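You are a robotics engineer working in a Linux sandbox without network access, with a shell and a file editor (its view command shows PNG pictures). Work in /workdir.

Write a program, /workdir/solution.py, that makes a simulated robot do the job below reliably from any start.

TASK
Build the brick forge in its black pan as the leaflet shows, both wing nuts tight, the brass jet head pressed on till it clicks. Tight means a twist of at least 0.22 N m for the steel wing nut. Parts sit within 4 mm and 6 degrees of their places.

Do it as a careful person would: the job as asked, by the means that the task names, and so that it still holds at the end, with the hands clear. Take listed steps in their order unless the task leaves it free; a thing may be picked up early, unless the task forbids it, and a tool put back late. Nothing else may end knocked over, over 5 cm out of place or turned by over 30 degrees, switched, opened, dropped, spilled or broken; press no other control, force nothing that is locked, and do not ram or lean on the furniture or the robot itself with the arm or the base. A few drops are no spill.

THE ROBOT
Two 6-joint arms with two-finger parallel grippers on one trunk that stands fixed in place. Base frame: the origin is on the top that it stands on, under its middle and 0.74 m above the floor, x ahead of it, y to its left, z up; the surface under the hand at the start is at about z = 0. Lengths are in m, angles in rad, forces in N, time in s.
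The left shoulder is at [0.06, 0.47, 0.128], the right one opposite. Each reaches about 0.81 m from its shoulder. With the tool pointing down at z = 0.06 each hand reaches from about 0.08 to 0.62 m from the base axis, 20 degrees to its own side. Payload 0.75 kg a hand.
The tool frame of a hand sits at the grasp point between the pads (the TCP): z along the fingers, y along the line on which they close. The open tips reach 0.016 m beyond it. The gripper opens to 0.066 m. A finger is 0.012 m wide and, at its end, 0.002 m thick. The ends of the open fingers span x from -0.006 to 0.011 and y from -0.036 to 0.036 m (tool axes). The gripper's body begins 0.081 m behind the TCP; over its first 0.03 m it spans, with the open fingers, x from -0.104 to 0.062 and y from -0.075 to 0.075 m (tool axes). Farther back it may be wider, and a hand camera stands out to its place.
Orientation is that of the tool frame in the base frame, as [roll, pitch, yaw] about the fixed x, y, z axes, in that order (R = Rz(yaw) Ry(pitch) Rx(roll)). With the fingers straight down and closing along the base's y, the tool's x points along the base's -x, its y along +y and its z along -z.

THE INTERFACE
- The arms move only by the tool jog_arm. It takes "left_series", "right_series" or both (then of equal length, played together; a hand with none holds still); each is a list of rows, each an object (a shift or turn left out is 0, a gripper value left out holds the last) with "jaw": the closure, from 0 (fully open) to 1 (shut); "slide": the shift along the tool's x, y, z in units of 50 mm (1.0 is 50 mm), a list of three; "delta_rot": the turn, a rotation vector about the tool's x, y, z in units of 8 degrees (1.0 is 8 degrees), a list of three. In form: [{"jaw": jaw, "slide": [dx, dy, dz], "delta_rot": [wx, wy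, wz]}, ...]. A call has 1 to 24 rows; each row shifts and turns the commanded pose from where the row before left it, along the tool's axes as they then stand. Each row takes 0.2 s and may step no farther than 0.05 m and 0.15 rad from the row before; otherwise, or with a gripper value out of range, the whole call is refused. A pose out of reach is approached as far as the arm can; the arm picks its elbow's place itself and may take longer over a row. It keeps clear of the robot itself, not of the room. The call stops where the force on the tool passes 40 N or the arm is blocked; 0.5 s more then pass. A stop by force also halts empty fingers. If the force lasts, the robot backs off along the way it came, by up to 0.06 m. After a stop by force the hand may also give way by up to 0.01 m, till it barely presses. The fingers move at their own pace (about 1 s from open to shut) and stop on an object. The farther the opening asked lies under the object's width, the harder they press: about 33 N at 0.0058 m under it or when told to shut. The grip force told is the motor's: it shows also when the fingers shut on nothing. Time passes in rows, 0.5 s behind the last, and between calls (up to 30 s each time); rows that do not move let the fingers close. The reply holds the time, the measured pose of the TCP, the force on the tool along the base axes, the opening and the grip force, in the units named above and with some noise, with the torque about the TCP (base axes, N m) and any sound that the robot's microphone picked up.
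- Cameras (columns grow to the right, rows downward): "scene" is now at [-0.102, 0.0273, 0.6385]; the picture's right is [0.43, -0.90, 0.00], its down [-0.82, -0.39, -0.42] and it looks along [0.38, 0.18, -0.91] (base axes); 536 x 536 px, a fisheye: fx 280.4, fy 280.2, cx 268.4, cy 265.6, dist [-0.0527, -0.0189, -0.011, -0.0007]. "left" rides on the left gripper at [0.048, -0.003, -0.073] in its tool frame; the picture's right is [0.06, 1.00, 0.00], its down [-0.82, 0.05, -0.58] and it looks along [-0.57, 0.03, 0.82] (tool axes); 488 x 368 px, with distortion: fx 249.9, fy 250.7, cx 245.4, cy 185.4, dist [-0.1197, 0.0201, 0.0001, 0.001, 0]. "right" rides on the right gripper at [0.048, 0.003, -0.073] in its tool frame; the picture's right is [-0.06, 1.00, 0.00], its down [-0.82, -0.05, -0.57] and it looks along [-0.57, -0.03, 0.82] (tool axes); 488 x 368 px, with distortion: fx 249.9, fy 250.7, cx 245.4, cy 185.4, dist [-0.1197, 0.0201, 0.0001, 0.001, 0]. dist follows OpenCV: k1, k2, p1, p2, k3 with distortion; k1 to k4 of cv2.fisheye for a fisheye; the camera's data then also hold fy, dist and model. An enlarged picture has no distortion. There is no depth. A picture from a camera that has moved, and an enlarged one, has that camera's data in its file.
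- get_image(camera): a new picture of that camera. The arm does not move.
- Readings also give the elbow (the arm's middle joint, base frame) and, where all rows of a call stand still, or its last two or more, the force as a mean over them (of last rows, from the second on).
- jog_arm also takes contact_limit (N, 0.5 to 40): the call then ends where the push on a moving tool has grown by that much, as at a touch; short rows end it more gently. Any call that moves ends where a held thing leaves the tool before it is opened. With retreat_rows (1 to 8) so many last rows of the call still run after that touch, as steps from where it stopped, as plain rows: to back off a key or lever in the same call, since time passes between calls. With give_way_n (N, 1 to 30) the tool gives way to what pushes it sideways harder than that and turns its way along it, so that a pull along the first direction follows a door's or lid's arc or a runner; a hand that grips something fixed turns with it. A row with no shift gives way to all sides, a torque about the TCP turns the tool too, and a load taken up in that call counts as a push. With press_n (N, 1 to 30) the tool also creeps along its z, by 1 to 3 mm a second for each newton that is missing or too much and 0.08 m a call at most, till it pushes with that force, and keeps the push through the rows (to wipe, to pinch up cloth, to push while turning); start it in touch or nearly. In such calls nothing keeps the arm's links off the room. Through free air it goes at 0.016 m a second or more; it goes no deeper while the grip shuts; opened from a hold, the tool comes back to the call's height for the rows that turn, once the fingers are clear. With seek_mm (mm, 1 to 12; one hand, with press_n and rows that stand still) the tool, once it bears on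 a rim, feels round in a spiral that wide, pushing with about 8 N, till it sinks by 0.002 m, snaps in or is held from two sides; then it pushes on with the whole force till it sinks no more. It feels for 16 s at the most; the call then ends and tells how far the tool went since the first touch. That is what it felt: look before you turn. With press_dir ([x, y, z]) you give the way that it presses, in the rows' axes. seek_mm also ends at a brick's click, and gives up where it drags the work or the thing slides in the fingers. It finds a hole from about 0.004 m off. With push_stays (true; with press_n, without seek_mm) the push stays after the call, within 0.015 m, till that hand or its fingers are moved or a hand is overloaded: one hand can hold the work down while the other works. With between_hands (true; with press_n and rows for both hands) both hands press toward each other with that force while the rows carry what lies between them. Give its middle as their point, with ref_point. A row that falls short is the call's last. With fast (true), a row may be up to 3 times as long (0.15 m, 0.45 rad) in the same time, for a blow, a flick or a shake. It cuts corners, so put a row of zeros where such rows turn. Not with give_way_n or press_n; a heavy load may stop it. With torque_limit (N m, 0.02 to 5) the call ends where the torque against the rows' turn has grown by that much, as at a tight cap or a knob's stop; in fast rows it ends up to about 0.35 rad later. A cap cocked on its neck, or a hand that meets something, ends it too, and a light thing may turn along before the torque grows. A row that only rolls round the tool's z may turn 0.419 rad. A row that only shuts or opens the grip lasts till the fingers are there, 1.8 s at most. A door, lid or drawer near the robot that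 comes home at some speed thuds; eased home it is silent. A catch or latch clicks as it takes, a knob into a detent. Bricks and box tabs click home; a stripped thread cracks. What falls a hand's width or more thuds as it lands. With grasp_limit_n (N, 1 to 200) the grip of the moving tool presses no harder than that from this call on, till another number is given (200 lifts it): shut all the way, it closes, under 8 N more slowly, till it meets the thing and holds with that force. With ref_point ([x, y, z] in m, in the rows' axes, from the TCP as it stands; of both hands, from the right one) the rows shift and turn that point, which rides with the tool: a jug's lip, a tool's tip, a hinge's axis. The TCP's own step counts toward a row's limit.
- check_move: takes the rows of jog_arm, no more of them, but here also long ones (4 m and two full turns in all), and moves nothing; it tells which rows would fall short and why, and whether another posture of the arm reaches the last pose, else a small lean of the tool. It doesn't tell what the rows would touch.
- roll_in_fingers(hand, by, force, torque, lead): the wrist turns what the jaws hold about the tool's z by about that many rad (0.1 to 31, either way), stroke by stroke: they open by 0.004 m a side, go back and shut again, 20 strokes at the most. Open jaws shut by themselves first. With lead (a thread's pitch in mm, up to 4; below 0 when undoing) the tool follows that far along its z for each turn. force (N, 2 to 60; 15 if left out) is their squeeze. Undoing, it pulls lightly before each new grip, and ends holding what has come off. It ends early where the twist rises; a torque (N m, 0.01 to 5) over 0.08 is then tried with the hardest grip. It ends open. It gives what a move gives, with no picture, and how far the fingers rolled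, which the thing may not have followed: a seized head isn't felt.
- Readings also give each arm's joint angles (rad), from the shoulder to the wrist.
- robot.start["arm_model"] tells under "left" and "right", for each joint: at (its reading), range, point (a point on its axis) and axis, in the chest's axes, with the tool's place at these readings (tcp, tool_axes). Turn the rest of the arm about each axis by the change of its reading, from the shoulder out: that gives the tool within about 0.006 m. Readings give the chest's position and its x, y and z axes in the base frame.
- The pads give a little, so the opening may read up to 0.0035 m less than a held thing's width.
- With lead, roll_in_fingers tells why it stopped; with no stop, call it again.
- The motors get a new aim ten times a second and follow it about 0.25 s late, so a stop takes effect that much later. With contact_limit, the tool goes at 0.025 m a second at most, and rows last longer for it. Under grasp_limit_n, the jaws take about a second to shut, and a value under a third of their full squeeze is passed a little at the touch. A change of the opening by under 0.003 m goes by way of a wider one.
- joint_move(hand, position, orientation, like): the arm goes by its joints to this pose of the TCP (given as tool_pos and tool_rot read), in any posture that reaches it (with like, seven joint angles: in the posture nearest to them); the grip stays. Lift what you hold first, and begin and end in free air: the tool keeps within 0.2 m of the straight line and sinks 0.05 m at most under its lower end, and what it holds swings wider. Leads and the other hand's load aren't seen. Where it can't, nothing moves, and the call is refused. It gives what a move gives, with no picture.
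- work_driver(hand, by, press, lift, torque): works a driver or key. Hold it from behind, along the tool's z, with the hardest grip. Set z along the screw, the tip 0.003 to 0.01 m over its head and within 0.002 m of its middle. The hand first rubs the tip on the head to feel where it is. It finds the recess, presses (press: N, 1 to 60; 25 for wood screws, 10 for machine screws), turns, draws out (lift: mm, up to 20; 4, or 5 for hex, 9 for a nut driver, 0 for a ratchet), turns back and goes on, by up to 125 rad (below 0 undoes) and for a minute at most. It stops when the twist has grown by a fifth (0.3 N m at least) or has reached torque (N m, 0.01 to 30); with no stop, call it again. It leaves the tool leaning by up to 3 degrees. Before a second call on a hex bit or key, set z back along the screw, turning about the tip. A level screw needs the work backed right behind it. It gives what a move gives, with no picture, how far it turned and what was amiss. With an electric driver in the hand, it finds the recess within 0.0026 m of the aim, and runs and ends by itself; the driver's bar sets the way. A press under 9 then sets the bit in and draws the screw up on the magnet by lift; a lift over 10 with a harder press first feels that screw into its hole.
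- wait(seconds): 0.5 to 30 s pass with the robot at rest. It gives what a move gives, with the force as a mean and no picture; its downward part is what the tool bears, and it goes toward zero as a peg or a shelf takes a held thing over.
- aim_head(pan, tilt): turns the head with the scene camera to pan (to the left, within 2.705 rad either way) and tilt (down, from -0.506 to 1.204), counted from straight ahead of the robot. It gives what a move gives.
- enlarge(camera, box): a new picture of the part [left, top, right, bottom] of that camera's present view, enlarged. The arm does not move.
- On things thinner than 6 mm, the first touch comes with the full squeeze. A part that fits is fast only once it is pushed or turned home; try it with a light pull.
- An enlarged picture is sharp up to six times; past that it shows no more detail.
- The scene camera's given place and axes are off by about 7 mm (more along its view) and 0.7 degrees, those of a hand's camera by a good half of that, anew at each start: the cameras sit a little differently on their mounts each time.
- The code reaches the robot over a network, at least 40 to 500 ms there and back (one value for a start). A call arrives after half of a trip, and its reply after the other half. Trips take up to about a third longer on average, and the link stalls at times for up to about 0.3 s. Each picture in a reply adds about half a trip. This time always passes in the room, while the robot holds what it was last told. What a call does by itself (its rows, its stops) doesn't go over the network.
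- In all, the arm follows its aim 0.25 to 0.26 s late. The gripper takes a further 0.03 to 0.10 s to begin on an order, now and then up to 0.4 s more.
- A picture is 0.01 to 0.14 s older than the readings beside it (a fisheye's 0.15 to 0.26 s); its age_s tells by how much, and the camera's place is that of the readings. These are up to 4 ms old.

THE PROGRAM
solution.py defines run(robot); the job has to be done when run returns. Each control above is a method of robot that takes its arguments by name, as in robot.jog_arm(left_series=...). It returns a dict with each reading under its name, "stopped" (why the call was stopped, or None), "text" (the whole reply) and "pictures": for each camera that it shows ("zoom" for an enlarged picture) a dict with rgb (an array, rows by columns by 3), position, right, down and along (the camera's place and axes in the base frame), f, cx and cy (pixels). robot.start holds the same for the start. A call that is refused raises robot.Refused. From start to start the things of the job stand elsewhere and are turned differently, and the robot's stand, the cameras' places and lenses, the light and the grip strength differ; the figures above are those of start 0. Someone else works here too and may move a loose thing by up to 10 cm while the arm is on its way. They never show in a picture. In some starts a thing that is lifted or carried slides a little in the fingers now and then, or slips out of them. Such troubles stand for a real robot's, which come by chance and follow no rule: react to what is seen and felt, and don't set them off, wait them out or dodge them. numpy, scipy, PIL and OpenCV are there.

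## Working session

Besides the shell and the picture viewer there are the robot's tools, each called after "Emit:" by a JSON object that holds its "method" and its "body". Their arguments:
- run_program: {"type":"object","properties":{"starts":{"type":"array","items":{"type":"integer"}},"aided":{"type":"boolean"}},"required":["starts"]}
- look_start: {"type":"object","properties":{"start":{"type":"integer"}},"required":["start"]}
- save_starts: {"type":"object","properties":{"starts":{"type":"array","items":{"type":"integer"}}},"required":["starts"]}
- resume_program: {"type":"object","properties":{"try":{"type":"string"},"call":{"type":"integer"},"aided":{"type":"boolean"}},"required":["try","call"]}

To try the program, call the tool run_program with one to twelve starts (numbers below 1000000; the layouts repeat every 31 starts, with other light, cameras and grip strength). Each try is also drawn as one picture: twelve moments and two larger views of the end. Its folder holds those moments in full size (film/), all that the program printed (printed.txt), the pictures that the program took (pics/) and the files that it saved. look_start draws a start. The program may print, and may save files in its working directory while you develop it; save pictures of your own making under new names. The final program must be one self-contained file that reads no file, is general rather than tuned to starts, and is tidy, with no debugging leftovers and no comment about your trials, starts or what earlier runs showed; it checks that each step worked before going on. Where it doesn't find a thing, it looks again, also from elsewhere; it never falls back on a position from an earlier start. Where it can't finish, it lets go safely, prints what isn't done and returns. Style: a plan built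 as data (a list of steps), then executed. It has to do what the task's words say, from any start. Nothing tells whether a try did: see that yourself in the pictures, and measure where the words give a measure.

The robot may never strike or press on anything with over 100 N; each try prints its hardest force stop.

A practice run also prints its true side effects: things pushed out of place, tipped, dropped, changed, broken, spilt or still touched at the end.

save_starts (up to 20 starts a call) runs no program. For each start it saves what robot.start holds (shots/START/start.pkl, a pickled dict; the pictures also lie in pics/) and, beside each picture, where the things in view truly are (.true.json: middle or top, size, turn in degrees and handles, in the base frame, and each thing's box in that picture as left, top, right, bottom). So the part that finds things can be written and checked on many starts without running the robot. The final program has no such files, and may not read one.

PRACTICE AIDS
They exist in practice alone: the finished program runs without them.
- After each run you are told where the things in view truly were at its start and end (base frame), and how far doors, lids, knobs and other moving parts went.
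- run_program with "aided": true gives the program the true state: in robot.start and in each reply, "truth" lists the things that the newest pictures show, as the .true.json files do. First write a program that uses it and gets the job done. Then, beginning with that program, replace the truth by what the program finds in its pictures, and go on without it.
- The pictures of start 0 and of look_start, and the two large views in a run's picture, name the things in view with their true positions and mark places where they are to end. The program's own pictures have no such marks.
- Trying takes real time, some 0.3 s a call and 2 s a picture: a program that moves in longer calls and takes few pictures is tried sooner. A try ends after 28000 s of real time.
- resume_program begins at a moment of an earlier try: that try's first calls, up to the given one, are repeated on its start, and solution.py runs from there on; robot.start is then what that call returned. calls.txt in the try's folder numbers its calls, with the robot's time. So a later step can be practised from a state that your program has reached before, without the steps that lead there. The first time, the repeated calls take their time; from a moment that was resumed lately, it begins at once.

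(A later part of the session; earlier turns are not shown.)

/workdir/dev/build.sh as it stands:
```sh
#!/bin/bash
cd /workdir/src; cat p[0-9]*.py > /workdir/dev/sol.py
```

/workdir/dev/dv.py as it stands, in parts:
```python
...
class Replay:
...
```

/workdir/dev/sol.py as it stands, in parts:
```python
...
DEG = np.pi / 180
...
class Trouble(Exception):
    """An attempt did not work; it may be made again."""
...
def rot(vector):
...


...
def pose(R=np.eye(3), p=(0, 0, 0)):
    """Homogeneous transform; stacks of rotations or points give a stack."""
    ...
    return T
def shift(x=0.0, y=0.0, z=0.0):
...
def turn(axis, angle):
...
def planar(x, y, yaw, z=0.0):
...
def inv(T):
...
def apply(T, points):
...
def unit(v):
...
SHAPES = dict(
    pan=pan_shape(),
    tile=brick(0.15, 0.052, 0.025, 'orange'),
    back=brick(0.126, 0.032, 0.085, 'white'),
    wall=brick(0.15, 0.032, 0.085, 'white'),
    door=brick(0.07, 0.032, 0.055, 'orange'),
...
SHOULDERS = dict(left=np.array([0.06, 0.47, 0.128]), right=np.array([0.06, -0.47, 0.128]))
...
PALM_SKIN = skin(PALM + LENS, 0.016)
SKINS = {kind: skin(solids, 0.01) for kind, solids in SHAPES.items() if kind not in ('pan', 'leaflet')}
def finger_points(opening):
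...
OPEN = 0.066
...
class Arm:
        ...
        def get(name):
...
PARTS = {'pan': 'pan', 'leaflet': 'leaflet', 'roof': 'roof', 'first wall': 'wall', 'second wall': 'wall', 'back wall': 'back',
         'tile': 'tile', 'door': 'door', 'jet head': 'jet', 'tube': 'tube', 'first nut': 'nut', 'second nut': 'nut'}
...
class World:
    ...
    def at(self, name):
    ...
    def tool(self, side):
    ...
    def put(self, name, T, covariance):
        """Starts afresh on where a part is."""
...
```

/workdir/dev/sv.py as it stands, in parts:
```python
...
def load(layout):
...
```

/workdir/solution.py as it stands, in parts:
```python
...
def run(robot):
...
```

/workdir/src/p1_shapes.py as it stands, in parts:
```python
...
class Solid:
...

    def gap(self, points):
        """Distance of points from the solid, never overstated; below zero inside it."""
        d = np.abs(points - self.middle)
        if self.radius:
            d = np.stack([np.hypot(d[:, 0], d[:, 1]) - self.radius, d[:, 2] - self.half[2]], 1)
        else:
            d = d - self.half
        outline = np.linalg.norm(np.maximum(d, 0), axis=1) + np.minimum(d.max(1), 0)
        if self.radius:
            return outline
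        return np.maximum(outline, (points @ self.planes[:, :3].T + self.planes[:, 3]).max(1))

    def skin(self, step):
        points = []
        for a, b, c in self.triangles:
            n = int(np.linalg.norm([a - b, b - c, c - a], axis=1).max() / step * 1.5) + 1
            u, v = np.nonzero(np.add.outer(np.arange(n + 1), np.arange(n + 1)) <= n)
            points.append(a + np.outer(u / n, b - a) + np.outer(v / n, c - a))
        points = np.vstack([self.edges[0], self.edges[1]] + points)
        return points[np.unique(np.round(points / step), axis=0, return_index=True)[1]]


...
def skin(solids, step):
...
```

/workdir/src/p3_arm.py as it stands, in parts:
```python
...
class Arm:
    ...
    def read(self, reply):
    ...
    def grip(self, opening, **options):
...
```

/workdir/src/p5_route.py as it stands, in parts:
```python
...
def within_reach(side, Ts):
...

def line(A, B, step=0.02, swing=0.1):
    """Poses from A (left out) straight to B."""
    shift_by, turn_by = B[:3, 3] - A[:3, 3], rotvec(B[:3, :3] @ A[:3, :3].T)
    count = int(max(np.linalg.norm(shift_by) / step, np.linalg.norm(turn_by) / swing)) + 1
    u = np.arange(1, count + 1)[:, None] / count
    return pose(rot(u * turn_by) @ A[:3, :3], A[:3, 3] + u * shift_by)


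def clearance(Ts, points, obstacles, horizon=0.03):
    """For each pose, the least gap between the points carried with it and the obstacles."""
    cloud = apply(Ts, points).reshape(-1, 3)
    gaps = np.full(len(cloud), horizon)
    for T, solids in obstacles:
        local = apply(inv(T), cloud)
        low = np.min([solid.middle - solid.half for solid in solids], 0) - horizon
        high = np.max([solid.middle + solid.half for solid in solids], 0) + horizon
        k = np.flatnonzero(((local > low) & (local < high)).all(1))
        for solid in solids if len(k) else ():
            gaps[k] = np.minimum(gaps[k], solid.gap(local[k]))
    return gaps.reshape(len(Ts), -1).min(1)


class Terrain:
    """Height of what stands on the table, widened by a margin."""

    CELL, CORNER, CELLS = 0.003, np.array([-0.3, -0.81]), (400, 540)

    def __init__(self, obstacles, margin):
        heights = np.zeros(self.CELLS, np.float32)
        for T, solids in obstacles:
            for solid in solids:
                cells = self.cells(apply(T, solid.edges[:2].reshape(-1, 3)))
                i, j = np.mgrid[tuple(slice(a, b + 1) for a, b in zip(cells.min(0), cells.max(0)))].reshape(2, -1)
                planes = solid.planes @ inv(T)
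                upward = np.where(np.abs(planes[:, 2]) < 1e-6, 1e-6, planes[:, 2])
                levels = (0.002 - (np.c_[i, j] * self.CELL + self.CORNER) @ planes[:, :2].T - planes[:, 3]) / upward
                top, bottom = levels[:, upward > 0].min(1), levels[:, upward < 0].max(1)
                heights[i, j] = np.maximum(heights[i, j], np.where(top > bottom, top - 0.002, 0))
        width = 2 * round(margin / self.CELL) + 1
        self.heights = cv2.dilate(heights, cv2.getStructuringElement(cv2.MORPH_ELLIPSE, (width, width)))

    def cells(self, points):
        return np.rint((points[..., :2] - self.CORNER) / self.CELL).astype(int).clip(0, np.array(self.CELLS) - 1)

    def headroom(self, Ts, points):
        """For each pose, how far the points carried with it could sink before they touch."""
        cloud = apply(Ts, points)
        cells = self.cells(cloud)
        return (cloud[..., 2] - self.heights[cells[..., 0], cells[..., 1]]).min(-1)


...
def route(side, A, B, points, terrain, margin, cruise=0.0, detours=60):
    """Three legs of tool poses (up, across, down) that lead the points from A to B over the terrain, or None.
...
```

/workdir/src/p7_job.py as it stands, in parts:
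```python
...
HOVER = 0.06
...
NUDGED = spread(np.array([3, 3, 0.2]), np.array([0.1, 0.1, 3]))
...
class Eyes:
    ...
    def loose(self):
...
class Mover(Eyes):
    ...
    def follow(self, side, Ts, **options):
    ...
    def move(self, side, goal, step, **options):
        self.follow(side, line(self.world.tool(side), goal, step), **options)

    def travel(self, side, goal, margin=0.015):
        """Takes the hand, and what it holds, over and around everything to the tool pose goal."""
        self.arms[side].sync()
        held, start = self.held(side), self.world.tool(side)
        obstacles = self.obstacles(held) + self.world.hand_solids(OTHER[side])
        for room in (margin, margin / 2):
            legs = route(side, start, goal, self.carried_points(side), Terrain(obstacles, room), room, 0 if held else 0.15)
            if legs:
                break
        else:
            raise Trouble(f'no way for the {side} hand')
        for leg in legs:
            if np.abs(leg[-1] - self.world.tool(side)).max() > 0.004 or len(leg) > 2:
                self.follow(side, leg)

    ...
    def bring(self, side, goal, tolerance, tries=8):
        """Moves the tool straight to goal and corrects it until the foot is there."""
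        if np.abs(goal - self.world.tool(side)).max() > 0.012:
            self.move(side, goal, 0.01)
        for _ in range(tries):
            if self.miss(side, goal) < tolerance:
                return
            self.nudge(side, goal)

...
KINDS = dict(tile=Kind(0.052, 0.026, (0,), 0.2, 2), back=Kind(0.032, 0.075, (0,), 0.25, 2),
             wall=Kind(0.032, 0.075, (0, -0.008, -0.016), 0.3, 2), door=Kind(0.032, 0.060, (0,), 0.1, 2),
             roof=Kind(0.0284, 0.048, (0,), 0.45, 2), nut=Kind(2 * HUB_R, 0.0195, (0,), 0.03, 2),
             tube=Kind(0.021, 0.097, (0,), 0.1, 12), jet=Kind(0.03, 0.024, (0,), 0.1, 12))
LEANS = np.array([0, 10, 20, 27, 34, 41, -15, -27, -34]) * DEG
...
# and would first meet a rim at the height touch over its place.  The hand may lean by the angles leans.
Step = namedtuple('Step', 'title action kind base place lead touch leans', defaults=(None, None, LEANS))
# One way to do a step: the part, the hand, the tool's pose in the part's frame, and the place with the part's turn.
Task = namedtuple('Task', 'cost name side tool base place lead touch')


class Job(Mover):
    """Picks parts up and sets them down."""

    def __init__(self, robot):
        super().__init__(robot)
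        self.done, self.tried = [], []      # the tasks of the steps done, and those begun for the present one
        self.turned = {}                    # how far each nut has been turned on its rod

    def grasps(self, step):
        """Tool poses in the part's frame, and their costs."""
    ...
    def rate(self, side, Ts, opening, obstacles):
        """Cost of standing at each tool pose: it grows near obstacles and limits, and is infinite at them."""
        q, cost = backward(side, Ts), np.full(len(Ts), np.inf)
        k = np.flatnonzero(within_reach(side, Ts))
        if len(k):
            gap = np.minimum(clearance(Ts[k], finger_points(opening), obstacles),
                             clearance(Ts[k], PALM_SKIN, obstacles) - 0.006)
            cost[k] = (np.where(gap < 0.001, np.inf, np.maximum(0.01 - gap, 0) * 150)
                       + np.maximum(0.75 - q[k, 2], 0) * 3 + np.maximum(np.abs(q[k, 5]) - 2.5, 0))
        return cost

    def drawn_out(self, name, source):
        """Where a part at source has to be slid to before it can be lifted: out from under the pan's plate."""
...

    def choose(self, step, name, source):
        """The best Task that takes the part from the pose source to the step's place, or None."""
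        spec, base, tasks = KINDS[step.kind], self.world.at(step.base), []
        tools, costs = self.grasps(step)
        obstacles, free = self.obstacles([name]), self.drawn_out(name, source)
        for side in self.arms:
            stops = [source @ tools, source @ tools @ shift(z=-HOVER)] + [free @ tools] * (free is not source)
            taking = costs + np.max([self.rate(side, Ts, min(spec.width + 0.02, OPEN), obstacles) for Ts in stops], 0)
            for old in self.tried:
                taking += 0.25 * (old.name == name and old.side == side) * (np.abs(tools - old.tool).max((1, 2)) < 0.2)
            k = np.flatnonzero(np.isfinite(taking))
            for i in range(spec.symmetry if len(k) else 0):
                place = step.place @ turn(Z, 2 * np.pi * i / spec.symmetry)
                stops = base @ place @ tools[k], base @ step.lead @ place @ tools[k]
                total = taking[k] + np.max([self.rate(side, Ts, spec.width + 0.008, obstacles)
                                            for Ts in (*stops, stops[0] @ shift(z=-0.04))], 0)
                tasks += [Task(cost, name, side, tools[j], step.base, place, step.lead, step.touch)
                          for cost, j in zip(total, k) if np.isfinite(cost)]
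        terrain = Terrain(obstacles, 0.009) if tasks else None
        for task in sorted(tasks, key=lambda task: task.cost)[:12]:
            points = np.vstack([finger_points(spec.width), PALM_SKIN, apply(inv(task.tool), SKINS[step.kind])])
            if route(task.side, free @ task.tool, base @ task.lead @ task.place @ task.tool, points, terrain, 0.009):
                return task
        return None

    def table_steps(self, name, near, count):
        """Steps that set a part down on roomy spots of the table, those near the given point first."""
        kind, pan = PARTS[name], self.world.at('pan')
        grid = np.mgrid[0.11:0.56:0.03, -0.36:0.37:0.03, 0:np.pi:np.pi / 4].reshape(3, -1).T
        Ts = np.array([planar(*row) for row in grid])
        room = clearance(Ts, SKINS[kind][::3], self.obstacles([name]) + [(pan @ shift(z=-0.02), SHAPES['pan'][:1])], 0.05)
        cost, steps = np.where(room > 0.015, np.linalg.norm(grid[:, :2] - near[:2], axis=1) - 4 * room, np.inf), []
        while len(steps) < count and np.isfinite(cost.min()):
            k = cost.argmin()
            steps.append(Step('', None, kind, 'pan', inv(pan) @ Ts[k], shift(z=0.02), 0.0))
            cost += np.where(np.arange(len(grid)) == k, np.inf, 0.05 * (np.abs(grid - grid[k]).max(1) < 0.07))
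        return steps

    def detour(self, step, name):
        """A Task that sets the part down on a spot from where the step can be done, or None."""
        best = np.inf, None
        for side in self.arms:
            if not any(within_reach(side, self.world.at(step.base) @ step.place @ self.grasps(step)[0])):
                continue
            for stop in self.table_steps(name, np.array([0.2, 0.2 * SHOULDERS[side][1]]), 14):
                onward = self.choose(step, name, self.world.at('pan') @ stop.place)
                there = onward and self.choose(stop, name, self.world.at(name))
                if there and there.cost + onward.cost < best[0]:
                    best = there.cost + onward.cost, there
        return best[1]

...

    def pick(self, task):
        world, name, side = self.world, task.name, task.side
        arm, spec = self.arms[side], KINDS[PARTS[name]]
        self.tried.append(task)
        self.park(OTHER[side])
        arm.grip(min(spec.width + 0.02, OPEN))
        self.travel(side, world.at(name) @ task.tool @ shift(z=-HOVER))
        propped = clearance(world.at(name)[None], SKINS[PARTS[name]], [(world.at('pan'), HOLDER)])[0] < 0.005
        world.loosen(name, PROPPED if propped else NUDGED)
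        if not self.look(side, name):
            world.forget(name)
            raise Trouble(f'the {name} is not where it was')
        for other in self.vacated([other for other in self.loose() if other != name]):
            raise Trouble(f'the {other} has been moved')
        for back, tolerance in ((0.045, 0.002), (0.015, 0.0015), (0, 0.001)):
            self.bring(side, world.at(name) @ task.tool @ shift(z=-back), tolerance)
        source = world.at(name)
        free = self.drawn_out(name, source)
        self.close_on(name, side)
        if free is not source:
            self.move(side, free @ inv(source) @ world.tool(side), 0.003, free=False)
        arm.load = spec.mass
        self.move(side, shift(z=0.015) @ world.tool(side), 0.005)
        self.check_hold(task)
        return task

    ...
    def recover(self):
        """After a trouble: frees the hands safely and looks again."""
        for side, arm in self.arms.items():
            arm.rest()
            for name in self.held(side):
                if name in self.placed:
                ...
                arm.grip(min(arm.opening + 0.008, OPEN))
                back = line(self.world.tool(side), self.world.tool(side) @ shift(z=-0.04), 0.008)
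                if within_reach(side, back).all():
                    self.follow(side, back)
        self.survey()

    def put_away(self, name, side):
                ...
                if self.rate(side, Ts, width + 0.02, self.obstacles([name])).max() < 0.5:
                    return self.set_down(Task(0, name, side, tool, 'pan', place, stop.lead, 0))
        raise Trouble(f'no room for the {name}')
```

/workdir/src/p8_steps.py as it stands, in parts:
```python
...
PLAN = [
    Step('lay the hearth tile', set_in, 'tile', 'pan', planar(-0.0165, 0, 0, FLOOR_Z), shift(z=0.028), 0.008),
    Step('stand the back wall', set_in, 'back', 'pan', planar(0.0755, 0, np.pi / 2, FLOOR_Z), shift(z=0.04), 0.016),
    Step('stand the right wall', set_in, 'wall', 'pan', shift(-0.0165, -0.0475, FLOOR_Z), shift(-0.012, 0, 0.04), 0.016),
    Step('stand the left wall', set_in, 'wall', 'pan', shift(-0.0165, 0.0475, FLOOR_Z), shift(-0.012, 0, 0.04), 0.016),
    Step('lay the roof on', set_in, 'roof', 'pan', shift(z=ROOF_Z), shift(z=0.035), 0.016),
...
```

```bash
cd /workdir && cat src/p8*.py && cat dev/t14.py dev/harness.py
```

```text
# ---------------------------------------------------------------- the steps

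NUT_START_Z, NUT_SEAT_Z = ROD_Z - 0.0045, ROOF_Z + STRAP_Z
STROKE_END = 2.6    # of the last joint, either way
TIGHT = 0.6         # N m as read; this includes the joint's own friction
DOOR_Z = 0.055


def set_in(job, step):
    """Lets a part down into its place."""
    task = job.fetch(step)
    job.lower(task)
    job.release(task)
    job.confirm(task)
    return task


def start_nut(job, step):
    """Sets a nut on its rod and gives it its first turn; a light pull tells that the thread has caught."""
    task = job.fetch(step)
    side, arm = task.side, job.arms[task.side]
    task = task._replace(place=task.place @ turn(Z, job.world.joints(side, job.tool_for(task))[5] + STROKE_END))
    job.travel(side, job.tool_for(task, task.lead))
    for press in (0.003, 0.005, 0.007):
        job.bring(side, job.tool_for(task, shift(z=task.touch + 0.01)), 0.001)
        job.check_hold(task, ['pan'])
        job.bring(side, job.tool_for(task, shift(z=task.touch + 0.003)), 0.0006)
        job.move(side, job.tool_for(task, shift(z=-press)), 0.002, free=False)
        if arm.roll(2 * STROKE_END, 0.13):
            raise Trouble(f'the {task.name} does not turn')
        before = job.world.tool(side)
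        job.move(side, shift(z=0.008) @ before, 0.002, free=False)
        if job.world.tool(side)[2, 3] - before[2, 3] < 0.004:
            job.move(side, before, 0.002, free=False)
            job.let_go(task.name, side, OPEN)
            job.turned[task.name] = 2 * STROKE_END
            return task
        job.move(side, shift(z=0.015) @ before, 0.003)
        arm.roll(-2 * STROKE_END)
    raise Trouble(f'the thread of the {task.name} does not catch')


def regrip_nut(job, step, name, side):
    """Turns the open hand back and shuts it on the hub, at the height to which the turns so far have taken the nut."""
    world, arm = job.world, job.arms[side]
    height = max(NUT_START_Z - PITCH * job.turned[name] / (2 * np.pi), NUT_SEAT_Z)
    nut = world.at('pan') @ planar(*step.place[:2, 3], heading(inv(world.at('pan')) @ world.at(name)), height)
    goals = nut @ turn(Z, np.array([0, np.pi])) @ tool_pose(KINDS['nut'].grip_z * Z)
    rolls = world.joints(side, goals)[:, 5]
    k = np.argmin(np.abs(rolls + np.pi / 2))
    if np.linalg.norm(world.tool(side)[:3, 3] - goals[k, :3, 3]) > 0.01:
        job.park(OTHER[side])
        arm.grip(OPEN)
        job.travel(side, goals[k] @ shift(z=-0.04))
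        job.look(side, name, ['pan'])
        job.bring(side, goals[k] @ shift(z=-0.025), 0.002)
    elif arm.roll(rolls[k] - arm.q[5]):
        raise Trouble('the open hand met something')
    job.bring(side, goals[k], 0.0012, 3)
    arm.grip(0)
    if not job.grips(name, side):
        world.loosen(name, spread(1, np.array([1, 1, 30])))
        raise Trouble(f'the fingers did not close on the hub of the {name}')
    world.put(name, world.at('pan') @ planar(*step.place[:2, 3], heading(inv(world.at('pan')) @ nut), height), spread(0.5, 1))
    world.hand_over(name, side)


def tighten_nut(job, step):
    """Runs the nut that was started last down its rod by half turns, and then twists it tight in small steps."""
    task = job.done[-1]._replace(place=step.place)
    name, side, world, arm = task.name, task.side, job.world, job.arms[task.side]
    for stroke in range(24):
        regrip_nut(job, step, name, side)
        start = arm.q[5]
        met = arm.roll(min(np.pi, 2.9 - start), 0.13, torque_limit=0.12)
        for _ in range(30 if met else 0):
            if abs(arm.torque[2]) > TIGHT or arm.q[5] > 2.95:
                break
            arm.roll(0.03)
        tight = abs(arm.torque[2]) > TIGHT
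        job.turned[name] += arm.q[5] - start
        if tight:
            arm.roll(-0.15)
        job.let_go(name, side, OPEN)
        world.loosen(name, spread(np.array([1, 1, 2]), np.array([1, 1, 20 if met else 3])))
        if tight:
            job.move(side, shift(z=0.04) @ world.tool(side), 0.008)
            task = task._replace(place=planar(*step.place[:2, 3], heading(inv(world.at('pan')) @ world.at(name)), NUT_SEAT_Z))
            if job.look(side, name, ['pan']) and job.offset(task)[0][2] > 0.0037:
                raise Trouble(f'the {name} binds above the strap')
            return task
        if met or stroke % 4 == 1:
            job.study(job.hand_view(side), ['pan', 'roof', name])
    raise Trouble(f'the {name} does not get tight')


def press_on(job, step):
    """Sets the jet head on the tube and presses until it clicks."""
    task = job.fetch(step)
    side, arm = task.side, job.arms[task.side]
    arm.clicked = False
    job.lower(task)
    seat = job.tool_for(task)
    for depth in np.arange(0.006, 0.04, 0.003):
        if arm.clicked or arm.force[2] > 32:
            break
        job.follow(side, (shift(z=-depth) @ seat)[None], free=False)
    job.move(side, job.world.tool(side), 0.003, free=False)
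    if not arm.clicked:
        raise Trouble('the jet head did not click')
    job.release(task)
    return task


def lean_in(job, step):
    """Stands the door in its slot, leaning away from the roof so that the fingers have room."""
    task = job.fetch(step)
    job.lower(task)
    job.release(task)
    job.world.loosen(task.name, spread(2, 6))
    if not job.look(task.side, task.name, ['pan']):
        raise Trouble('the door is not seen in its slot')
    return task


def push_upright(job, step):
    """Pushes the top of the leaning door toward the walls with the shut fingers."""
    leaning = job.done[-1]
    task = leaning._replace(place=planar(*step.place[:2, 3], heading(leaning.place), FLOOR_Z))
    world, side = job.world, task.side
    R = (world.at('pan') @ leaning.place @ leaning.tool)[:3, :3]

    def tips(p):
        return pose(R, p) @ shift(-0.003, 0, -0.016)

    top = apply(world.at(task.name), DOOR_Z * Z)
    job.arms[side].grip(0)
    if np.linalg.norm(world.tool(side)[:3, 3] - top) > 0.1:
        job.travel(side, tips(top) @ shift(z=-0.04))
        job.look(side, task.name, ['pan'])
    job.bring(side, tips(top + 0.006 * Z), 0.001)
    job.move(side, tips(top - 0.003 * Z), 0.003, free=False)
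    job.move(side, tips(apply(world.at('pan') @ task.place, (DOOR_Z - 0.008) * Z)), 0.002, free=False)
    job.move(side, world.tool(side) @ shift(z=-0.05), 0.008)
    job.arms[side].grip(OPEN)
    world.put(task.name, world.at('pan') @ task.place, spread(2.5, 4))
    job.confirm(task)
    return task


DOOR_LEAN = 17 * DEG
DOOR_LEANING = shift(-0.129 + 0.01 * np.tan(DOOR_LEAN), 0, FLOOR_Z) @ turn(Y, -DOOR_LEAN) @ planar(0.016, 0, np.pi / 2)
UPRIGHT = np.zeros(1)

PLAN = [
    Step('lay the hearth tile', set_in, 'tile', 'pan', planar(-0.0165, 0, 0, FLOOR_Z), shift(z=0.028), 0.008),
    Step('stand the back wall', set_in, 'back', 'pan', planar(0.0755, 0, np.pi / 2, FLOOR_Z), shift(z=0.04), 0.016),
    Step('stand the right wall', set_in, 'wall', 'pan', shift(-0.0165, -0.0475, FLOOR_Z), shift(-0.012, 0, 0.04), 0.016),
    Step('stand the left wall', set_in, 'wall', 'pan', shift(-0.0165, 0.0475, FLOOR_Z), shift(-0.012, 0, 0.04), 0.016),
    Step('lay the roof on', set_in, 'roof', 'pan', shift(z=ROOF_Z), shift(z=0.035), 0.016),
    Step('start the left wing nut', start_nut, 'nut', 'pan', shift(0, ROD_Y, NUT_START_Z), shift(z=0.025), 0.0045, UPRIGHT),
    Step('tighten the left wing nut', tighten_nut, 'nut', 'pan', shift(0, ROD_Y, NUT_SEAT_Z)),
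    Step('start the right wing nut', start_nut, 'nut', 'pan', shift(0, -ROD_Y, NUT_START_Z), shift(z=0.025), 0.0045, UPRIGHT),
    Step('tighten the right wing nut', tighten_nut, 'nut', 'pan', shift(0, -ROD_Y, NUT_SEAT_Z)),
    Step('put the burner tube in', set_in, 'tube', 'roof', shift(z=COLLAR_Z - FLANGE_Z), shift(z=0.07), 0.052),
    Step('press the jet head on', press_on, 'jet', 'tube', shift(z=TUBE_Z - 0.015), shift(z=0.04), 0.015),
    Step('lean the door into its slot', lean_in, 'door', 'pan', DOOR_LEANING, shift(-0.008, 0, 0.03), 0.01),
    Step('push the door upright', push_upright, 'door', 'pan', planar(-0.1125, 0, np.pi / 2, FLOOR_Z)),
]
ATTEMPTS = 6


def prepare(job):
    """Finds everything and learns the errors of both arms."""
    job.robot.aim_head(pan=0, tilt=1.1)
    job.world.head = view_pose(job.robot.get_image(camera='scene')['pictures']['scene'])
    job.survey()
    if 'pan' in job.missing():
        job.search()
    if 'pan' in job.missing():
        raise Trouble('the pan is not in sight')
    job.placed.append('pan')
    for side in ('right', 'left'):
        job.calibrate(side)
    job.search()


def carry_out(job, step):
    """Does one step, with fresh looks and other grasps after a trouble."""
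    job.tried = []
    for attempt in range(ATTEMPTS):
        try:
            if attempt:
                job.recover()
            if not any(PARTS[name] == step.kind for name in job.loose()) and step.lead is not None:
                job.survey()
                job.search()
            task = step.action(job, step)
        except (Trouble, job.robot.Refused) as trouble:
            print(f'{step.title}: {trouble}')
        else:
            job.done.append(task)
            job.placed += [task.name] * (task.name not in job.placed)
            return
    raise Trouble(f'could not {step.title}')


def run(robot):
    job = Job(robot)
    try:
        prepare(job)
        for step in PLAN:
            carry_out(job, step)
        for side in job.arms:
            job.park(side)
        print('The forge is built.')
    except (Trouble, robot.Refused) as trouble:
        print(f'Stopped: {trouble}.  Not done:', ', '.join(step.title for step in PLAN[len(job.done):]))
        try:
            job.recover()
        except (Trouble, robot.Refused) as trouble:
            print(f'The hands are not clear: {trouble}')
from dv import *
import sys
G=pickle.load(open('survey_truth.pkl','rb'))
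def mk(l):
    job=Job(Replay(pickle.load(open('/workdir/shots/%d/start.pkl'%l,'rb')))); w=job.world
    for n,T in G[l]['poses'].items(): w.put({'jet':'jet head'}.get(n,n),T,NUDGED)
    if 'leaflet' not in w.poses: w.put('leaflet',planar(.62,-.35,0),NUDGED)
    job.placed=['pan']; return job
def dry(job):
    w=job.world; s=''
    def desc(t):
        return '%s%.0f(%.1f)'%(t.side[0].upper(),np.arcsin(-t.tool[2,0]*1)/DEG*-1,t.cost)
    for step in PLAN:
        if step.lead is None: continue
        s+=' | '+step.kind+' '
        for _ in range(2):
            names=[n for n in job.loose() if PARTS[n]==step.kind]
            ts=[t for t in (job.choose(step,n,w.at(n)) for n in names) if t]
            if ts: t=min(ts,key=lambda t:t.cost); break
            t=next(filter(None,(job.detour(step,n) for n in names)),None)
            if not t: break
            s+=desc(t)+'>%s>'%(w.at(t.base)@t.place)[:2,3]; w.put(t.name,w.at(t.base)@t.place,NUDGED); t=None
        if t:
            d=job.drawn_out(t.name,w.at(t.name))[:2,3]-w.at(t.name)[:2,3]
            s+=desc(t)+(' out%s'%(d*1e3).round() if d.any() else '')
        else: s+='NONE'
        n=t.name if t else names[0]; w.put(n,w.at(step.base)@step.place,NUDGED); job.placed.append(n)
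    return s
if __name__=='__main__':
  for l in map(int,sys.argv[1:]):
    t0=time.time(); s=dry(mk(l)); print(l,'%.0fs'%(time.time()-t0),s,flush=True)
"""wraps the robot for logging; saves overlays and job states"""
import sys; sys.path.insert(0,'/workdir/dev')
from dv import *
import builtins, traceback
class Log:
    f=None; n=0; t=0; recs=[]
def log(*a):
    if Log.f is None: Log.f=open('log.txt','w')
    builtins.print('[%d %.0f]'%(Log.n,Log.t),*a,file=Log.f,flush=True)
sol.print=log
class Wrap:
    def __init__(s,robot): s._r=robot; s.start=robot.start; s.Refused=robot.Refused; s.truth=robot.start.get('truth')
    def __getattr__(s,name):
        f=getattr(s._r,name)
        def g(**k):
            r=f(**k); Log.n+=1; Log.t=r.get('time_s',Log.t)
            if r.get('truth'): s.truth=r['truth']
            if r.get('stopped'): log('STOPPED',r['stopped'])
            Log.recs.append((Log.n,name,k,{a:b for a,b in r.items() if a!='pictures'}))
            for ln in r['text'].split('\n'):
                if any(w in ln.lower() for w in ('sound','heard','click','thud','crack','short')): log('TEXT',ln[:200])
            return r
        return g
MM=np.r_[[1e3]*3,[1/DEG]*3]
def patch(save=True):
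    study=Job.study
    def study2(s,view,names,*a,**k):
        w=s.world
        if save: snapshot(s,view,names)
        fits=study(s,view,names,*a,**k)
        log('look',view.camera,*['| %s %.2f/%d %s'%(n,f.share,f.count,(f.motion*MM).round(1).tolist() if f.share>.3 and np.abs(f.motion*MM).max()>1 else '') for n,f in fits.items()])
        if save: cv2.imwrite('v%04d.jpg'%Log.n,overlay(w,view,names,hands=False)[...,::-1])
        return fits
    Job.study=study2
    follow=Arm.follow; Log.moves=[]
    def follow2(s,qs,free=True,**k):
        q0=s.q.copy(); r=follow(s,qs,free,**k)
        Log.moves.append(dict(n=Log.n,side=s.side,q0=q0,aim=np.array(qs)[-1],q=s.q.copy(),cmd=s.command.copy(),way=s.way.copy(),load=s.load,free=free,stop=r,bias=s.bias.copy(),rows=len(qs)))
        e=untwist(inv(pose(p=forward(s.side,s.q)[-1][:3,3]))@forward(s.side,qs[-1])[-1]@inv(pose(forward(s.side,s.q)[-1][:3,:3])))*MM
        log('  mv',s.side,len(qs),'err',e.round(1).tolist(),'F',s.force.tolist(),'' if free else 'contact'); return r
    Arm.follow=follow2
def snapshot(job,view,names):
    r=job.robot; attach(job,None); rgb=view.rgb; lens=job.lens; job.lens={k:v for k,v in lens.items() if k!='rgb'}
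    view.rgb=cv2.imencode('.jpg',rgb,[cv2.IMWRITE_JPEG_QUALITY,98,cv2.IMWRITE_JPEG_SAMPLING_FACTOR,cv2.IMWRITE_JPEG_SAMPLING_FACTOR_444])[1]
    pickle.dump((job,view,names),open('s%04d.pkl'%Log.n,'wb')); view.rgb=rgb; attach(job,r)
def snap(run,n):
    job,view,names=pickle.load(open(glob.glob('/workdir/runs/%s*'%run)[0]+'/s%04d.pkl'%n,'rb')); view.rgb=cv2.imdecode(view.rgb,1); view.T=job.world.at(view.camera); return job,view,names
def checkpoint(job,tag):
    r=job.robot; attach(job,None)
    pickle.dump((job,Log.n),open('state_%s.pkl'%tag,'wb')); attach(job,r); log('CHECKPOINT',tag)
def attach(job,r):
    job.robot=job.world.robot=r
    for a in job.arms.values(): a.robot=r; a.reply={k:v for k,v in a.reply.items() if k!='pictures'}
def restore(path,r):
    job,Log.n=pickle.load(open(path,'rb')); attach(job,r); return job
def guarded(f):
    def run(robot):
        t=time.process_time()
        try: f(Wrap(robot))
        except Exception: log(traceback.format_exc()); builtins.print(traceback.format_exc()[-600:])
        pickle.dump((Log.recs,getattr(Log,'moves',None)),open('recs.pkl','wb')); builtins.print('cpu %.0f sim %.0f calls %d'%(time.process_time()-t,Log.t,Log.n))
    return run
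def aided_start(robot):
    job=Job(robot); w=job.world
    put_truth(w,robot.start['truth'])
    return job
```

View /workdir/start0/pics/000_scene.png

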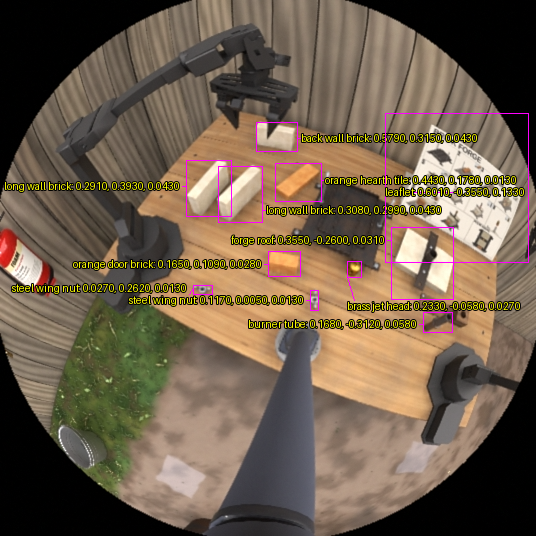

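```bash
cd /workdir && cp src/p7_job.py dev/p7_prev2.txt && python3 - <<'EOF'
import re
p='src/p5_route.py'; s=open(p).read()
s=s.replace('''def line(A, B, step=0.02, swing=0.1):''','''def eased(side, Ts):
    """The tool poses, where need be leaned away from the shoulder by the least angle that brings them within reach."""
    outward = unit((Ts[..., :3, 3] - SHOULDERS[side]) * (1, 1, 0))
    result, due = Ts, ~within_reach(side, Ts)
    for lean in np.arange(1, 9) * 1.5 * DEG if due.any() else ():
        leaned = pose(rot(lean * np.cross(outward, Z)) @ Ts[..., :3, :3], Ts[..., :3, 3])
        helps = due & within_reach(side, leaned)
        result, due = np.where(helps[..., None, None], leaned, result), due & ~helps
    return result


def line(A, B, step=0.02, swing=0.1):''')
open(p,'w').write(s)

p='src/p7_job.py'; s=open(p).read()
s=s.replace('''line(self.world.tool(side), goal, step), **options)''','''line(self.world.tool(side), eased(side, goal), step), **options)''')
s=s.replace('''legs = route(side, start, goal, self.carried''','''legs = route(side, start, eased(side, goal), self.carried''')
s=s.replace('''        if np.abs(goal - self.world.tool(side)).max() > 0.012:
            self.move(side, goal, 0.01)
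        for''','''        goal = eased(side, goal)
        if np.abs(goal - self.world.tool(side)).max() > 0.012:
            self.move(side, goal, 0.01)
        for''')
s=s.replace('''# One way to do a step: the part, the hand, the tool's pose in the part's frame, and the place with the part's turn.
Task = namedtuple('Task', 'cost name side tool base place lead touch')''','''# One way to do a step: the part, the hand, its opening and its pose in the part's frame, and the place with the part's turn.
Task = namedtuple('Task', 'cost name side opening tool base place lead touch')''')
a=s.index('    def choose(self'); b=s.index('    def table_steps')
s=s[:a]+'''    def taking(self, step, name, source, obstacles):
        """For each hand, the cost of each grasp of the part at the pose source, and the opening to come with."""
        (tools, costs), width, free, found = self.grasps(step), KINDS[step.kind].width, self.drawn_out(name, source), {}
        openings = np.minimum(width + np.array([0.02, 0.008]), OPEN)
        for side in self.arms:
            stops = [source @ tools, eased(side, source @ tools @ shift(z=-HOVER))] + [free @ tools] * (free is not source)
            rates = np.max([[self.rate(side, Ts, opening, obstacles) for opening in openings] for Ts in stops], 0) + [[0], [0.5]]
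            again = sum(np.abs(tools - old.tool).max((1, 2)) < 0.2 for old in self.tried if (old.name, old.side) == (name, side))
            found[side] = costs + rates.min(0) + 0.25 * again, openings[rates.argmin(0)]
        return found

    def access(self, name, source, obstacles):
        """Cost of the easiest grasp of the part at the pose source."""
        return min(costs.min() for costs, _ in self.taking(Step('', None, PARTS[name]), name, source, obstacles).values())

    def choose(self, step, name, source):
        """The best Task that takes the part from the pose source to the step's place, or None."""
        spec, base, tools, tasks = KINDS[step.kind], self.world.at(step.base), self.grasps(step)[0], []
        obstacles, free = self.obstacles([name]), self.drawn_out(name, source)
        for side, (costs, openings) in self.taking(step, name, source, obstacles).items():
            k = np.flatnonzero(np.isfinite(costs))
            for i in range(spec.symmetry if len(k) else 0):
                place = step.place @ turn(Z, 2 * np.pi * i / spec.symmetry)
                there, before = base @ place @ tools[k], base @ step.lead @ place @ tools[k]
                total = costs[k] + np.max([self.rate(side, Ts, spec.width + 0.008, obstacles)
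                                           for Ts in (there, before, eased(side, there @ shift(z=-0.04)))], 0)
                tasks += [Task(cost, name, side, openings[j], tools[j], step.base, place, step.lead, step.touch)
                          for cost, j in zip(total, k) if np.isfinite(cost)]
        terrain = Terrain(obstacles, 0.0075) if tasks else None
        for task in sorted(tasks, key=lambda task: task.cost)[:12]:
            points = np.vstack([finger_points(spec.width), PALM_SKIN, apply(inv(task.tool), SKINS[step.kind])])
            if route(task.side, free @ task.tool, base @ task.lead @ task.place @ task.tool, points, terrain, 0.0075):
                return task
        return None

'''+s[b:]
a=s.index('    def detour(self'); b=s.index('    def pick(self')
s=s[:a]+'''    def detour(self, name, onward):
        """The best Task that sets the part down elsewhere on the table; its cost includes onward(its new pose)."""
        tasks, source = [], self.world.at(name)
        middles = [self.table_steps(name, np.array([0.2, 0.2 * shoulder[1]]), 14) for shoulder in SHOULDERS.values()]
        for stop in itertools.chain(*zip(*middles)) if np.isfinite(self.access(name, source, self.obstacles([name]))) else ():
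            cost = onward(self.world.at('pan') @ stop.place)
            task = self.choose(stop, name, source) if np.isfinite(cost) else None
            tasks += [task._replace(cost=task.cost + cost)] if task else []
            if len(tasks) == 6:
                break
        return cheapest(tasks)

    def aside(self, name, ghosts=()):
        """The Task that takes a part to where it is easy to pick up again and leaves the ghosts room, or None."""
        obstacles = self.obstacles([name]) + list(ghosts)
        return self.detour(name, lambda T: self.access(name, T, obstacles))

    def preliminary(self, step, name):
        """The Task that has to come first where the step cannot be done, or not well, with the part as it lies."""
        source = self.world.at(name)
        if np.isfinite(self.access(name, source, self.obstacles([name]))):
            return self.detour(name, lambda T: getattr(self.choose(step, name, T), 'cost', np.inf) + 0.3)
        return cheapest(self.aside(other) for other in self.loose() if other != name and PARTS[other] in KINDS
                        and np.isfinite(self.access(name, source, self.obstacles([name, other]))))

    def fetch(self, step):
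        """Picks up a part for the step.  First it may be set down elsewhere, or a neighbour be moved out of the way."""
        for rounds in range(4):
            names = [name for name in self.loose() if PARTS[name] == step.kind]
            direct = cheapest(self.choose(step, name, self.world.at(name)) for name in names)
            if direct and (rounds or direct.cost < 1.6):
                return self.pick(direct)
            task = cheapest([direct] + [self.preliminary(step, name) for name in names])
            if not task:
                break
            if task is direct:
                return self.pick(direct)
            self.set_down(self.pick(task))
        raise Trouble(f'no {step.kind} can be reached' if names else f'no {step.kind} is in sight')

'''+s[b:]
s=s.replace('''        arm.grip(min(spec.width + 0.02, OPEN))
        self.travel(side, world.at(name)''','''        arm.grip(task.opening)
        self.travel(side, world.at(name)''')
s=s.replace('''Task(0, name, side, tool, 'pan', place''','''Task(0, name, side, width, tool, 'pan', place''')
s=s.replace('''Step = namedtuple('Step', 'title action kind base place lead touch leans', defaults=(None, None, LEANS))''','''Step = namedtuple('Step', 'title action kind base place lead touch leans', defaults=(None,) * 5 + (LEANS,))''')
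s=s.replace('''class Job(Mover):''','''def cheapest(tasks):
    return min(filter(None, tasks), key=lambda task: task.cost, default=None)


class Job(Mover):''')
s=s.replace('''                back = line(self.world.tool(side), self.world.tool(side) @ shift(z=-0.04), 0.008)
                if within_reach(side, back).all():
                    self.follow(side, back)''','''                back = eased(side, self.world.tool(side) @ shift(z=-0.04))
                if within_reach(side, back):
                    self.move(side, back, 0.008)''')
open(p,'w').write(s)

p='src/p8_steps.py'; s=open(p).read()
s=s.replace('''def set_in(job, step):''','''def make_room(job, step):
    """Moves away the parts that the growing forge would wall in."""
    ghosts, frames = [], dict(pan=job.world.at('pan'))
    for later in (later for later in PLAN if later.lead is not None):
        for name in (name for name in job.loose() if PARTS[name] == later.kind):
            now, then = (job.access(name, job.world.at(name), job.obstacles([name]) + more) for more in ([], ghosts))
            task = job.aside(name, ghosts) if then > max(now + 0.5, 1.6) else None
            if task:
                job.set_down(job.pick(task))
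        frames[later.kind] = frames[later.base] @ later.place
        ghosts.append((frames[later.kind], SHAPES[later.kind]))


def set_in(job, step):''')
s=s.replace('''PLAN = [
''','''PLAN = [
    Step('make room around the pan', make_room),
''')
s=s.replace('NUT_START_Z), shift(z=0.025)','NUT_START_Z), shift(z=0.012)')
s=s.replace('''            job.placed += [task.name] * (task.name not in job.placed)''','''            job.placed += [task.name] if task and task.name not in job.placed else []''')
open(p,'w').write(s)
EOF
bash dev/build.sh
cat > dev/t14.py <<'EOF'
from dv import *
import sys
G=pickle.load(open('/workdir/dev/survey_truth.pkl','rb'))
def mk(l):
    job=Job(Replay(pickle.load(open('/workdir/shots/%d/start.pkl'%l,'rb')))); w=job.world
    for n,T in G[l]['poses'].items(): w.put({'jet':'jet head'}.get(n,n),T,NUDGED)
    if 'leaflet' not in w.poses: w.put('leaflet',planar(.62,-.35,0),NUDGED)
    job.placed=['pan']; return job
def dry(job):
    w=job.world; out=[]
    def desc(t):
        return '%s%.0f(%.1f%s)'%(t.side[0].upper(),np.arcsin(-t.tool[2,0]*1)/DEG*-1,t.cost,'n' if t.opening<KINDS[PARTS[t.name]].width+.009 else '')
    def pick(t):
        d=job.drawn_out(t.name,w.at(t.name))[:2,3]-w.at(t.name)[:2,3]
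        out.append(desc(t)+(' out%s'%(d*1e3).round() if d.any() else '')); return t
    def set_down(t):
        out.append('[%s]>%s>'%(t.name,(w.at(t.base)@t.place)[:2,3])); w.put(t.name,w.at(t.base)@t.place,NUDGED)
    job.pick=pick; job.set_down=set_down
    make_room(job,None)
    for step in PLAN:
        if step.lead is None: continue
        out.append(' | '+step.kind+' ')
        try: n=job.fetch(step).name
        except Trouble: out.append('NONE'); n=[n for n in job.loose() if PARTS[n]==step.kind][0]
        w.put(n,w.at(step.base)@step.place,NUDGED); job.placed.append(n)
    return ''.join(out)
if __name__=='__main__':
  for l in map(int,sys.argv[1:]):
    t0=time.time(); s=dry(mk(l)); print(l,'%.0fs'%(time.time()-t0),s,flush=True)
EOF
cd dev; export OMP_NUM_THREADS=1 OPENBLAS_NUM_THREADS=1; (timeout 550 python3 t14.py 0 1 2 3 4 5 6 7 8 9 > /tmp/a.txt 2>&1 &  timeout 550 python3 t14.py 10 11 12 13 14 15 16 17 18 19 > /tmp/b.txt 2>&1; wait); cat /tmp/a.txt /tmp/b.txt
```

```text
0 80s  | tile L-0(1.1) | back L-34(0.6) | wall L-34(0.7) | wall L-20(0.6) | roof R-20(0.3) | nut L-0(0.1) | nut L-0(0.4)[second nut]>[ 0.17 -0.  ]>R-0(0.1) | tube R-34(0.6) | jet R-27(1.2) | door L-0(1.0)
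1 173s  | tile R-20(1.2) | back L-41(0.8) | wall L-0(0.9)[first wall]>[0.2  0.12]>R-20(0.6) | wall L-20(0.6) | roof R-10(0.2) | nut L-0(0.8) | nut R-0(0.6n) | tube R-20(0.3) | jet R-20(0.5) | door L-34(2.1) out[-8.  2.][door]>[ 0.17 -0.09]>R-0(1.0)
2 75s  | tile L-0(2.3) out[-20.  20.] | back L-27(0.6) | wall L-34(0.7) | wall L-20(0.6) | roof R-20(0.3) | nut L-0(0.1) | nut L-10(0.5)[second nut]>[ 0.2  -0.09]>R-0(0.1) | tube R-34(0.6) | jet R-27(0.7) | door R-0(1.0)
3 48s  | tile L-0(1.0) out[0. 8.] | back L-10(0.2) | wall L-20(0.6) | wall L-20(0.6) | roof R-20(0.3) out[ -7. -27.] | nut L-0(0.1) | nut R-0(1.3) | tube R-34(0.6) | jet R-34(0.8) | door R-0(1.0)
4 52s  | tile R-0(1.0) | back L-27(0.6) | wall L-34(0.7) | wall L-20(0.6) | roof R-20(0.3) out[-6. -6.] | nut L-0(0.1) | nut L-0(0.5)[second nut]>[ 0.17 -0.09]>R-0(0.1) | tube R-34(0.6) | jet R-27(0.7) | door R-0(1.0)
10 78s  | tile L-0(1.0) | back L-27(0.6) | wall R-20(0.6) | wall L-20(0.6) | roof R-20(0.3) out[ 17. -62.] | nut L-0(0.1) | nut L-41(2.7n)[first nut]>[ 0.2  -0.09]>R-0(0.1) | tube R-34(0.7) | jet R-27(0.7) | door R-0(1.0)
11 110s  | tile R-0(1.0) | back L-34(0.6) | wall L-34(0.7) | wall L-20(0.6) | roof R-20(0.3) | nut L-0(0.1) | nut R-0(0.1) | tube R-34(0.6) | jet R34(2.4) | door R-0(1.0)
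12 97s  | tile L-0(1.9) out[ 6. 10.] | back L-27(0.6) | wall L-34(0.7) | wall L-20(0.6) | roof R-20(0.3) out[-11. -11.] | nut L-0(0.1) | nut L-0(0.4)[second nut]>[ 0.2  -0.03]>R-0(0.1) | tube R-34(0.6) | jet R-27(0.7) | door R-0(1.0)
13 70s  | tile L-0(1.0) | back L-20(0.3) | wall L-20(0.6) | wall L-20(0.6) | roof R-27(0.5) | nut L-0(0.1) | nut L-0(1.3)[second nut]>[0.17 0.09]>R-0(1.0) | tube L-20(0.3) | jet L-20(0.5) | door R-0(1.0)
```

```bash
cd /workdir/dev; export OMP_NUM_THREADS=1 OPENBLAS_NUM_THREADS=1; cat > /tmp/prof.py <<'EOF'
import sys; sys.path.insert(0,'/workdir/dev')
from t14 import *
import cProfile,pstats
job=mk(0)
cProfile.run('dry(job)','/tmp/p.out'); pstats.Stats('/tmp/p.out').sort_stats('cumtime').print_stats(28)
EOF
python3 /tmp/prof.py | cut -c1-150 | head -50; uptime
```

```text
Mon Dec 21 21:19:26 2026    /tmp/p.out

         2434492 function calls (2434482 primitive calls) in 47.080 seconds

   Ordered by: cumulative time
   List reduced from 243 to 28 due to restriction <28>

   ncalls  tottime  percall  cumtime  percall filename:lineno(function)
        1    0.000    0.000   47.080   47.080 {built-in method builtins.exec}
        1    0.000    0.000   47.080   47.080 <string>:1(<module>)
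        1    0.000    0.000   47.080   47.080 /workdir/dev/t14.py:9(dry)
      744    0.122    0.000   34.914    0.047 /workdir/dev/sol.py:1219(rate)
     1074    6.895    0.006   34.330    0.032 /workdir/dev/sol.py:782(clearance)
       57    0.018    0.000   29.227    0.513 /workdir/dev/sol.py:1247(taking)
       10    0.000    0.000   28.136    2.814 /workdir/dev/sol.py:1320(fetch)
       27    0.018    0.001   27.317    1.012 /workdir/dev/sol.py:1262(choose)
       30    0.000    0.000   19.423    0.647 /workdir/dev/sol.py:1258(access)
        1    0.000    0.000   18.943   18.943 /workdir/dev/sol.py:1480(make_room)
       42    0.000    0.000   18.942    0.451 /workdir/dev/sol.py:1485(<genexpr>)
       44    0.000    0.000   18.687    0.425 {built-in method builtins.min}
       13    0.000    0.000   18.687    1.437 /workdir/dev/sol.py:1199(cheapest)
       24    0.006    0.000   18.687    0.779 /workdir/dev/sol.py:1324(<genexpr>)
    18738    5.206    0.000   15.468    0.001 /workdir/dev/sol.py:145(gap)
   120989   14.118    0.000   14.118    0.000 {method 'reduce' of 'numpy.ufunc' objects}
    21118    9.538    0.000    9.625    0.000 /workdir/dev/sol.py:60(apply)
       24    0.481    0.020    9.585    0.399 /workdir/dev/sol.py:838(route)
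        1    0.000    0.000    9.392    9.392 /workdir/dev/sol.py:1312(preliminary)
        1    0.000    0.000    9.122    9.122 /workdir/dev/sol.py:1295(detour)
    33398    0.060    0.000    7.564    0.000 {method 'max' of 'numpy.ndarray' objects}
     1375    0.903    0.001    5.306    0.004 /workdir/dev/sol.py:818(headroom)
    18114    0.047    0.000    4.228    0.000 {method 'all' of 'numpy.ndarray' objects}
        8    0.002    0.000    3.479    0.435 /workdir/dev/sol.py:1316(<lambda>)
     2835    1.648    0.001    2.686    0.001 /workdir/dev/sol.py:815(cells)


 21:19:27 up  3:15,  0 users,  load average: 1.20, 1.59, 1.39
```

```bash
cd /workdir && grep -n "\.gap(" src/*.py dev/dv.py; python3 - <<'EOF'
p='src/p1_shapes.py'; s=open(p).read()
a=s.index('    def gap(self'); b=s.index('    def skin(self')
s=s[:a]+'''    def gap(self, points):
        """Distance of points (one a column) from the solid, never overstated; below zero inside it."""
        d = np.abs(points - self.middle[:, None])
        d = np.array([np.hypot(d[0], d[1]) - self.radius, d[2] - self.half[2]]) if self.radius else d - self.half[:, None]
        outline = np.linalg.norm(np.maximum(d, 0), axis=0) + np.minimum(d.max(0), 0)
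        return outline if self.radius else np.maximum(outline, (self.planes[:, :3] @ points + self.planes[:, 3:]).max(0))

'''+s[b:]
open(p,'w').write(s)
p='src/p5_route.py'; s=open(p).read()
a=s.index('    cloud = apply(Ts, points).reshape(-1, 3)'); b=s.index('class Terrain')
s=s[:a]+'''    gaps, middle = np.full((len(Ts), len(points)), horizon), points.mean(0)
    reach = np.linalg.norm(points - middle, axis=1).max() + horizon
    for T, solids in obstacles:
        local = inv(T) @ Ts
        low = np.min([solid.middle - solid.half for solid in solids], 0)[:, None] - horizon
        high = np.max([solid.middle + solid.half for solid in solids], 0)[:, None] + horizon
        centres = (local[:, :3, :3] @ middle + local[:, :3, 3]).T
        near = np.flatnonzero(np.linalg.norm(centres - centres.clip(low, high), axis=0) < reach)
        cloud = local[near, :3, :3] @ points.T + local[near, :3, 3:]
        i, j = np.nonzero(((cloud > low) & (cloud < high)).all(1))
        cloud = np.ascontiguousarray(cloud[i, :, j].T)
        for solid in solids if len(i) else ():
            k = np.flatnonzero((np.abs(cloud - solid.middle[:, None]) < solid.half[:, None] + horizon).all(0))
            gaps[near[i[k]], j[k]] = np.minimum(gaps[near[i[k]], j[k]], solid.gap(cloud[:, k]))
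    return gaps.min(1)


'''+s[b:]
open(p,'w').write(s)
p='src/p7_job.py'; s=open(p).read()
s=s.replace('''            gap = np.minimum(clearance(Ts[k], finger_points(opening), obstacles),
                             clearance(Ts[k], PALM_SKIN, obstacles) - 0.006)''','''            gap = np.minimum(clearance(Ts[k], finger_points(opening), obstacles, 0.01),
                             clearance(Ts[k], PALM_SKIN, obstacles, 0.016) - 0.006)''')
open(p,'w').write(s)
EOF
bash dev/build.sh; cd dev; export OMP_NUM_THREADS=1 OPENBLAS_NUM_THREADS=1; python3 /tmp/prof.py | cut -c1-150 | head -36; python3 -c "
from dv import *
print(len(PALM_SKIN),len(finger_points(.02)),{k:len(v) for k,v in SKINS.items()})"
```

```text
src/p5_route.py:45:            gaps[k] = np.minimum(gaps[k], solid.gap(local[k]))
Mon Dec 21 21:20:07 2026    /tmp/p.out

         2691468 function calls (2691458 primitive calls) in 15.268 seconds

   Ordered by: cumulative time
   List reduced from 247 to 28 due to restriction <28>

   ncalls  tottime  percall  cumtime  percall filename:lineno(function)
        1    0.000    0.000   15.268   15.268 {built-in method builtins.exec}
        1    0.000    0.000   15.268   15.268 <string>:1(<module>)
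        1    0.000    0.000   15.268   15.268 /workdir/dev/t14.py:9(dry)
       10    0.000    0.000   12.577    1.258 /workdir/dev/sol.py:1320(fetch)
       27    0.015    0.001   12.260    0.454 /workdir/dev/sol.py:1262(choose)
       24    0.400    0.017    7.693    0.321 /workdir/dev/sol.py:838(route)
       44    0.000    0.000    6.946    0.158 {built-in method builtins.min}
       13    0.000    0.000    6.946    0.534 /workdir/dev/sol.py:1199(cheapest)
       24    0.004    0.000    6.946    0.289 /workdir/dev/sol.py:1324(<genexpr>)
        1    0.000    0.000    5.581    5.581 /workdir/dev/sol.py:1312(preliminary)
        1    0.000    0.000    5.520    5.520 /workdir/dev/sol.py:1295(detour)
      744    0.052    0.000    5.444    0.007 /workdir/dev/sol.py:1219(rate)
     1074    2.334    0.002    4.958    0.005 /workdir/dev/sol.py:777(clearance)
       57    0.016    0.000    4.616    0.081 /workdir/dev/sol.py:1247(taking)
     1375    0.696    0.001    4.205    0.003 /workdir/dev/sol.py:818(headroom)
     4234    2.890    0.001    2.918    0.001 /workdir/dev/sol.py:60(apply)
        8    0.001    0.000    2.888    0.361 /workdir/dev/sol.py:1316(<lambda>)
       30    0.000    0.000    2.764    0.092 /workdir/dev/sol.py:1258(access)
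        1    0.000    0.000    2.689    2.689 /workdir/dev/sol.py:1480(make_room)
       42    0.000    0.000    2.689    0.064 /workdir/dev/sol.py:1485(<genexpr>)
     2835    1.354    0.000    2.179    0.001 /workdir/dev/sol.py:815(cells)
     2560    0.504    0.000    0.895    0.000 /workdir/dev/sol.py:832(from_polar)
     3048    0.264    0.000    0.895    0.000 /workdir/dev/sol.py:451(backward)
   144962    0.890    0.000    0.890    0.000 {method 'reduce' of 'numpy.ufunc' objects}
      214    0.382    0.002    0.866    0.004 /workdir/dev/sol.py:801(__init__)
    27789    0.035    0.000    0.845    0.000 {method 'clip' of 'numpy.ndarray' objects}
    47320    0.312    0.000    0.737    0.000 /workdir/dev/sol.py:35(pose)
420 774 {'tile': 250, 'back': 354, 'wall': 402, 'door': 170, 'roof': 798, 'nut': 33, 'tube': 124, 'jet': 49}
```

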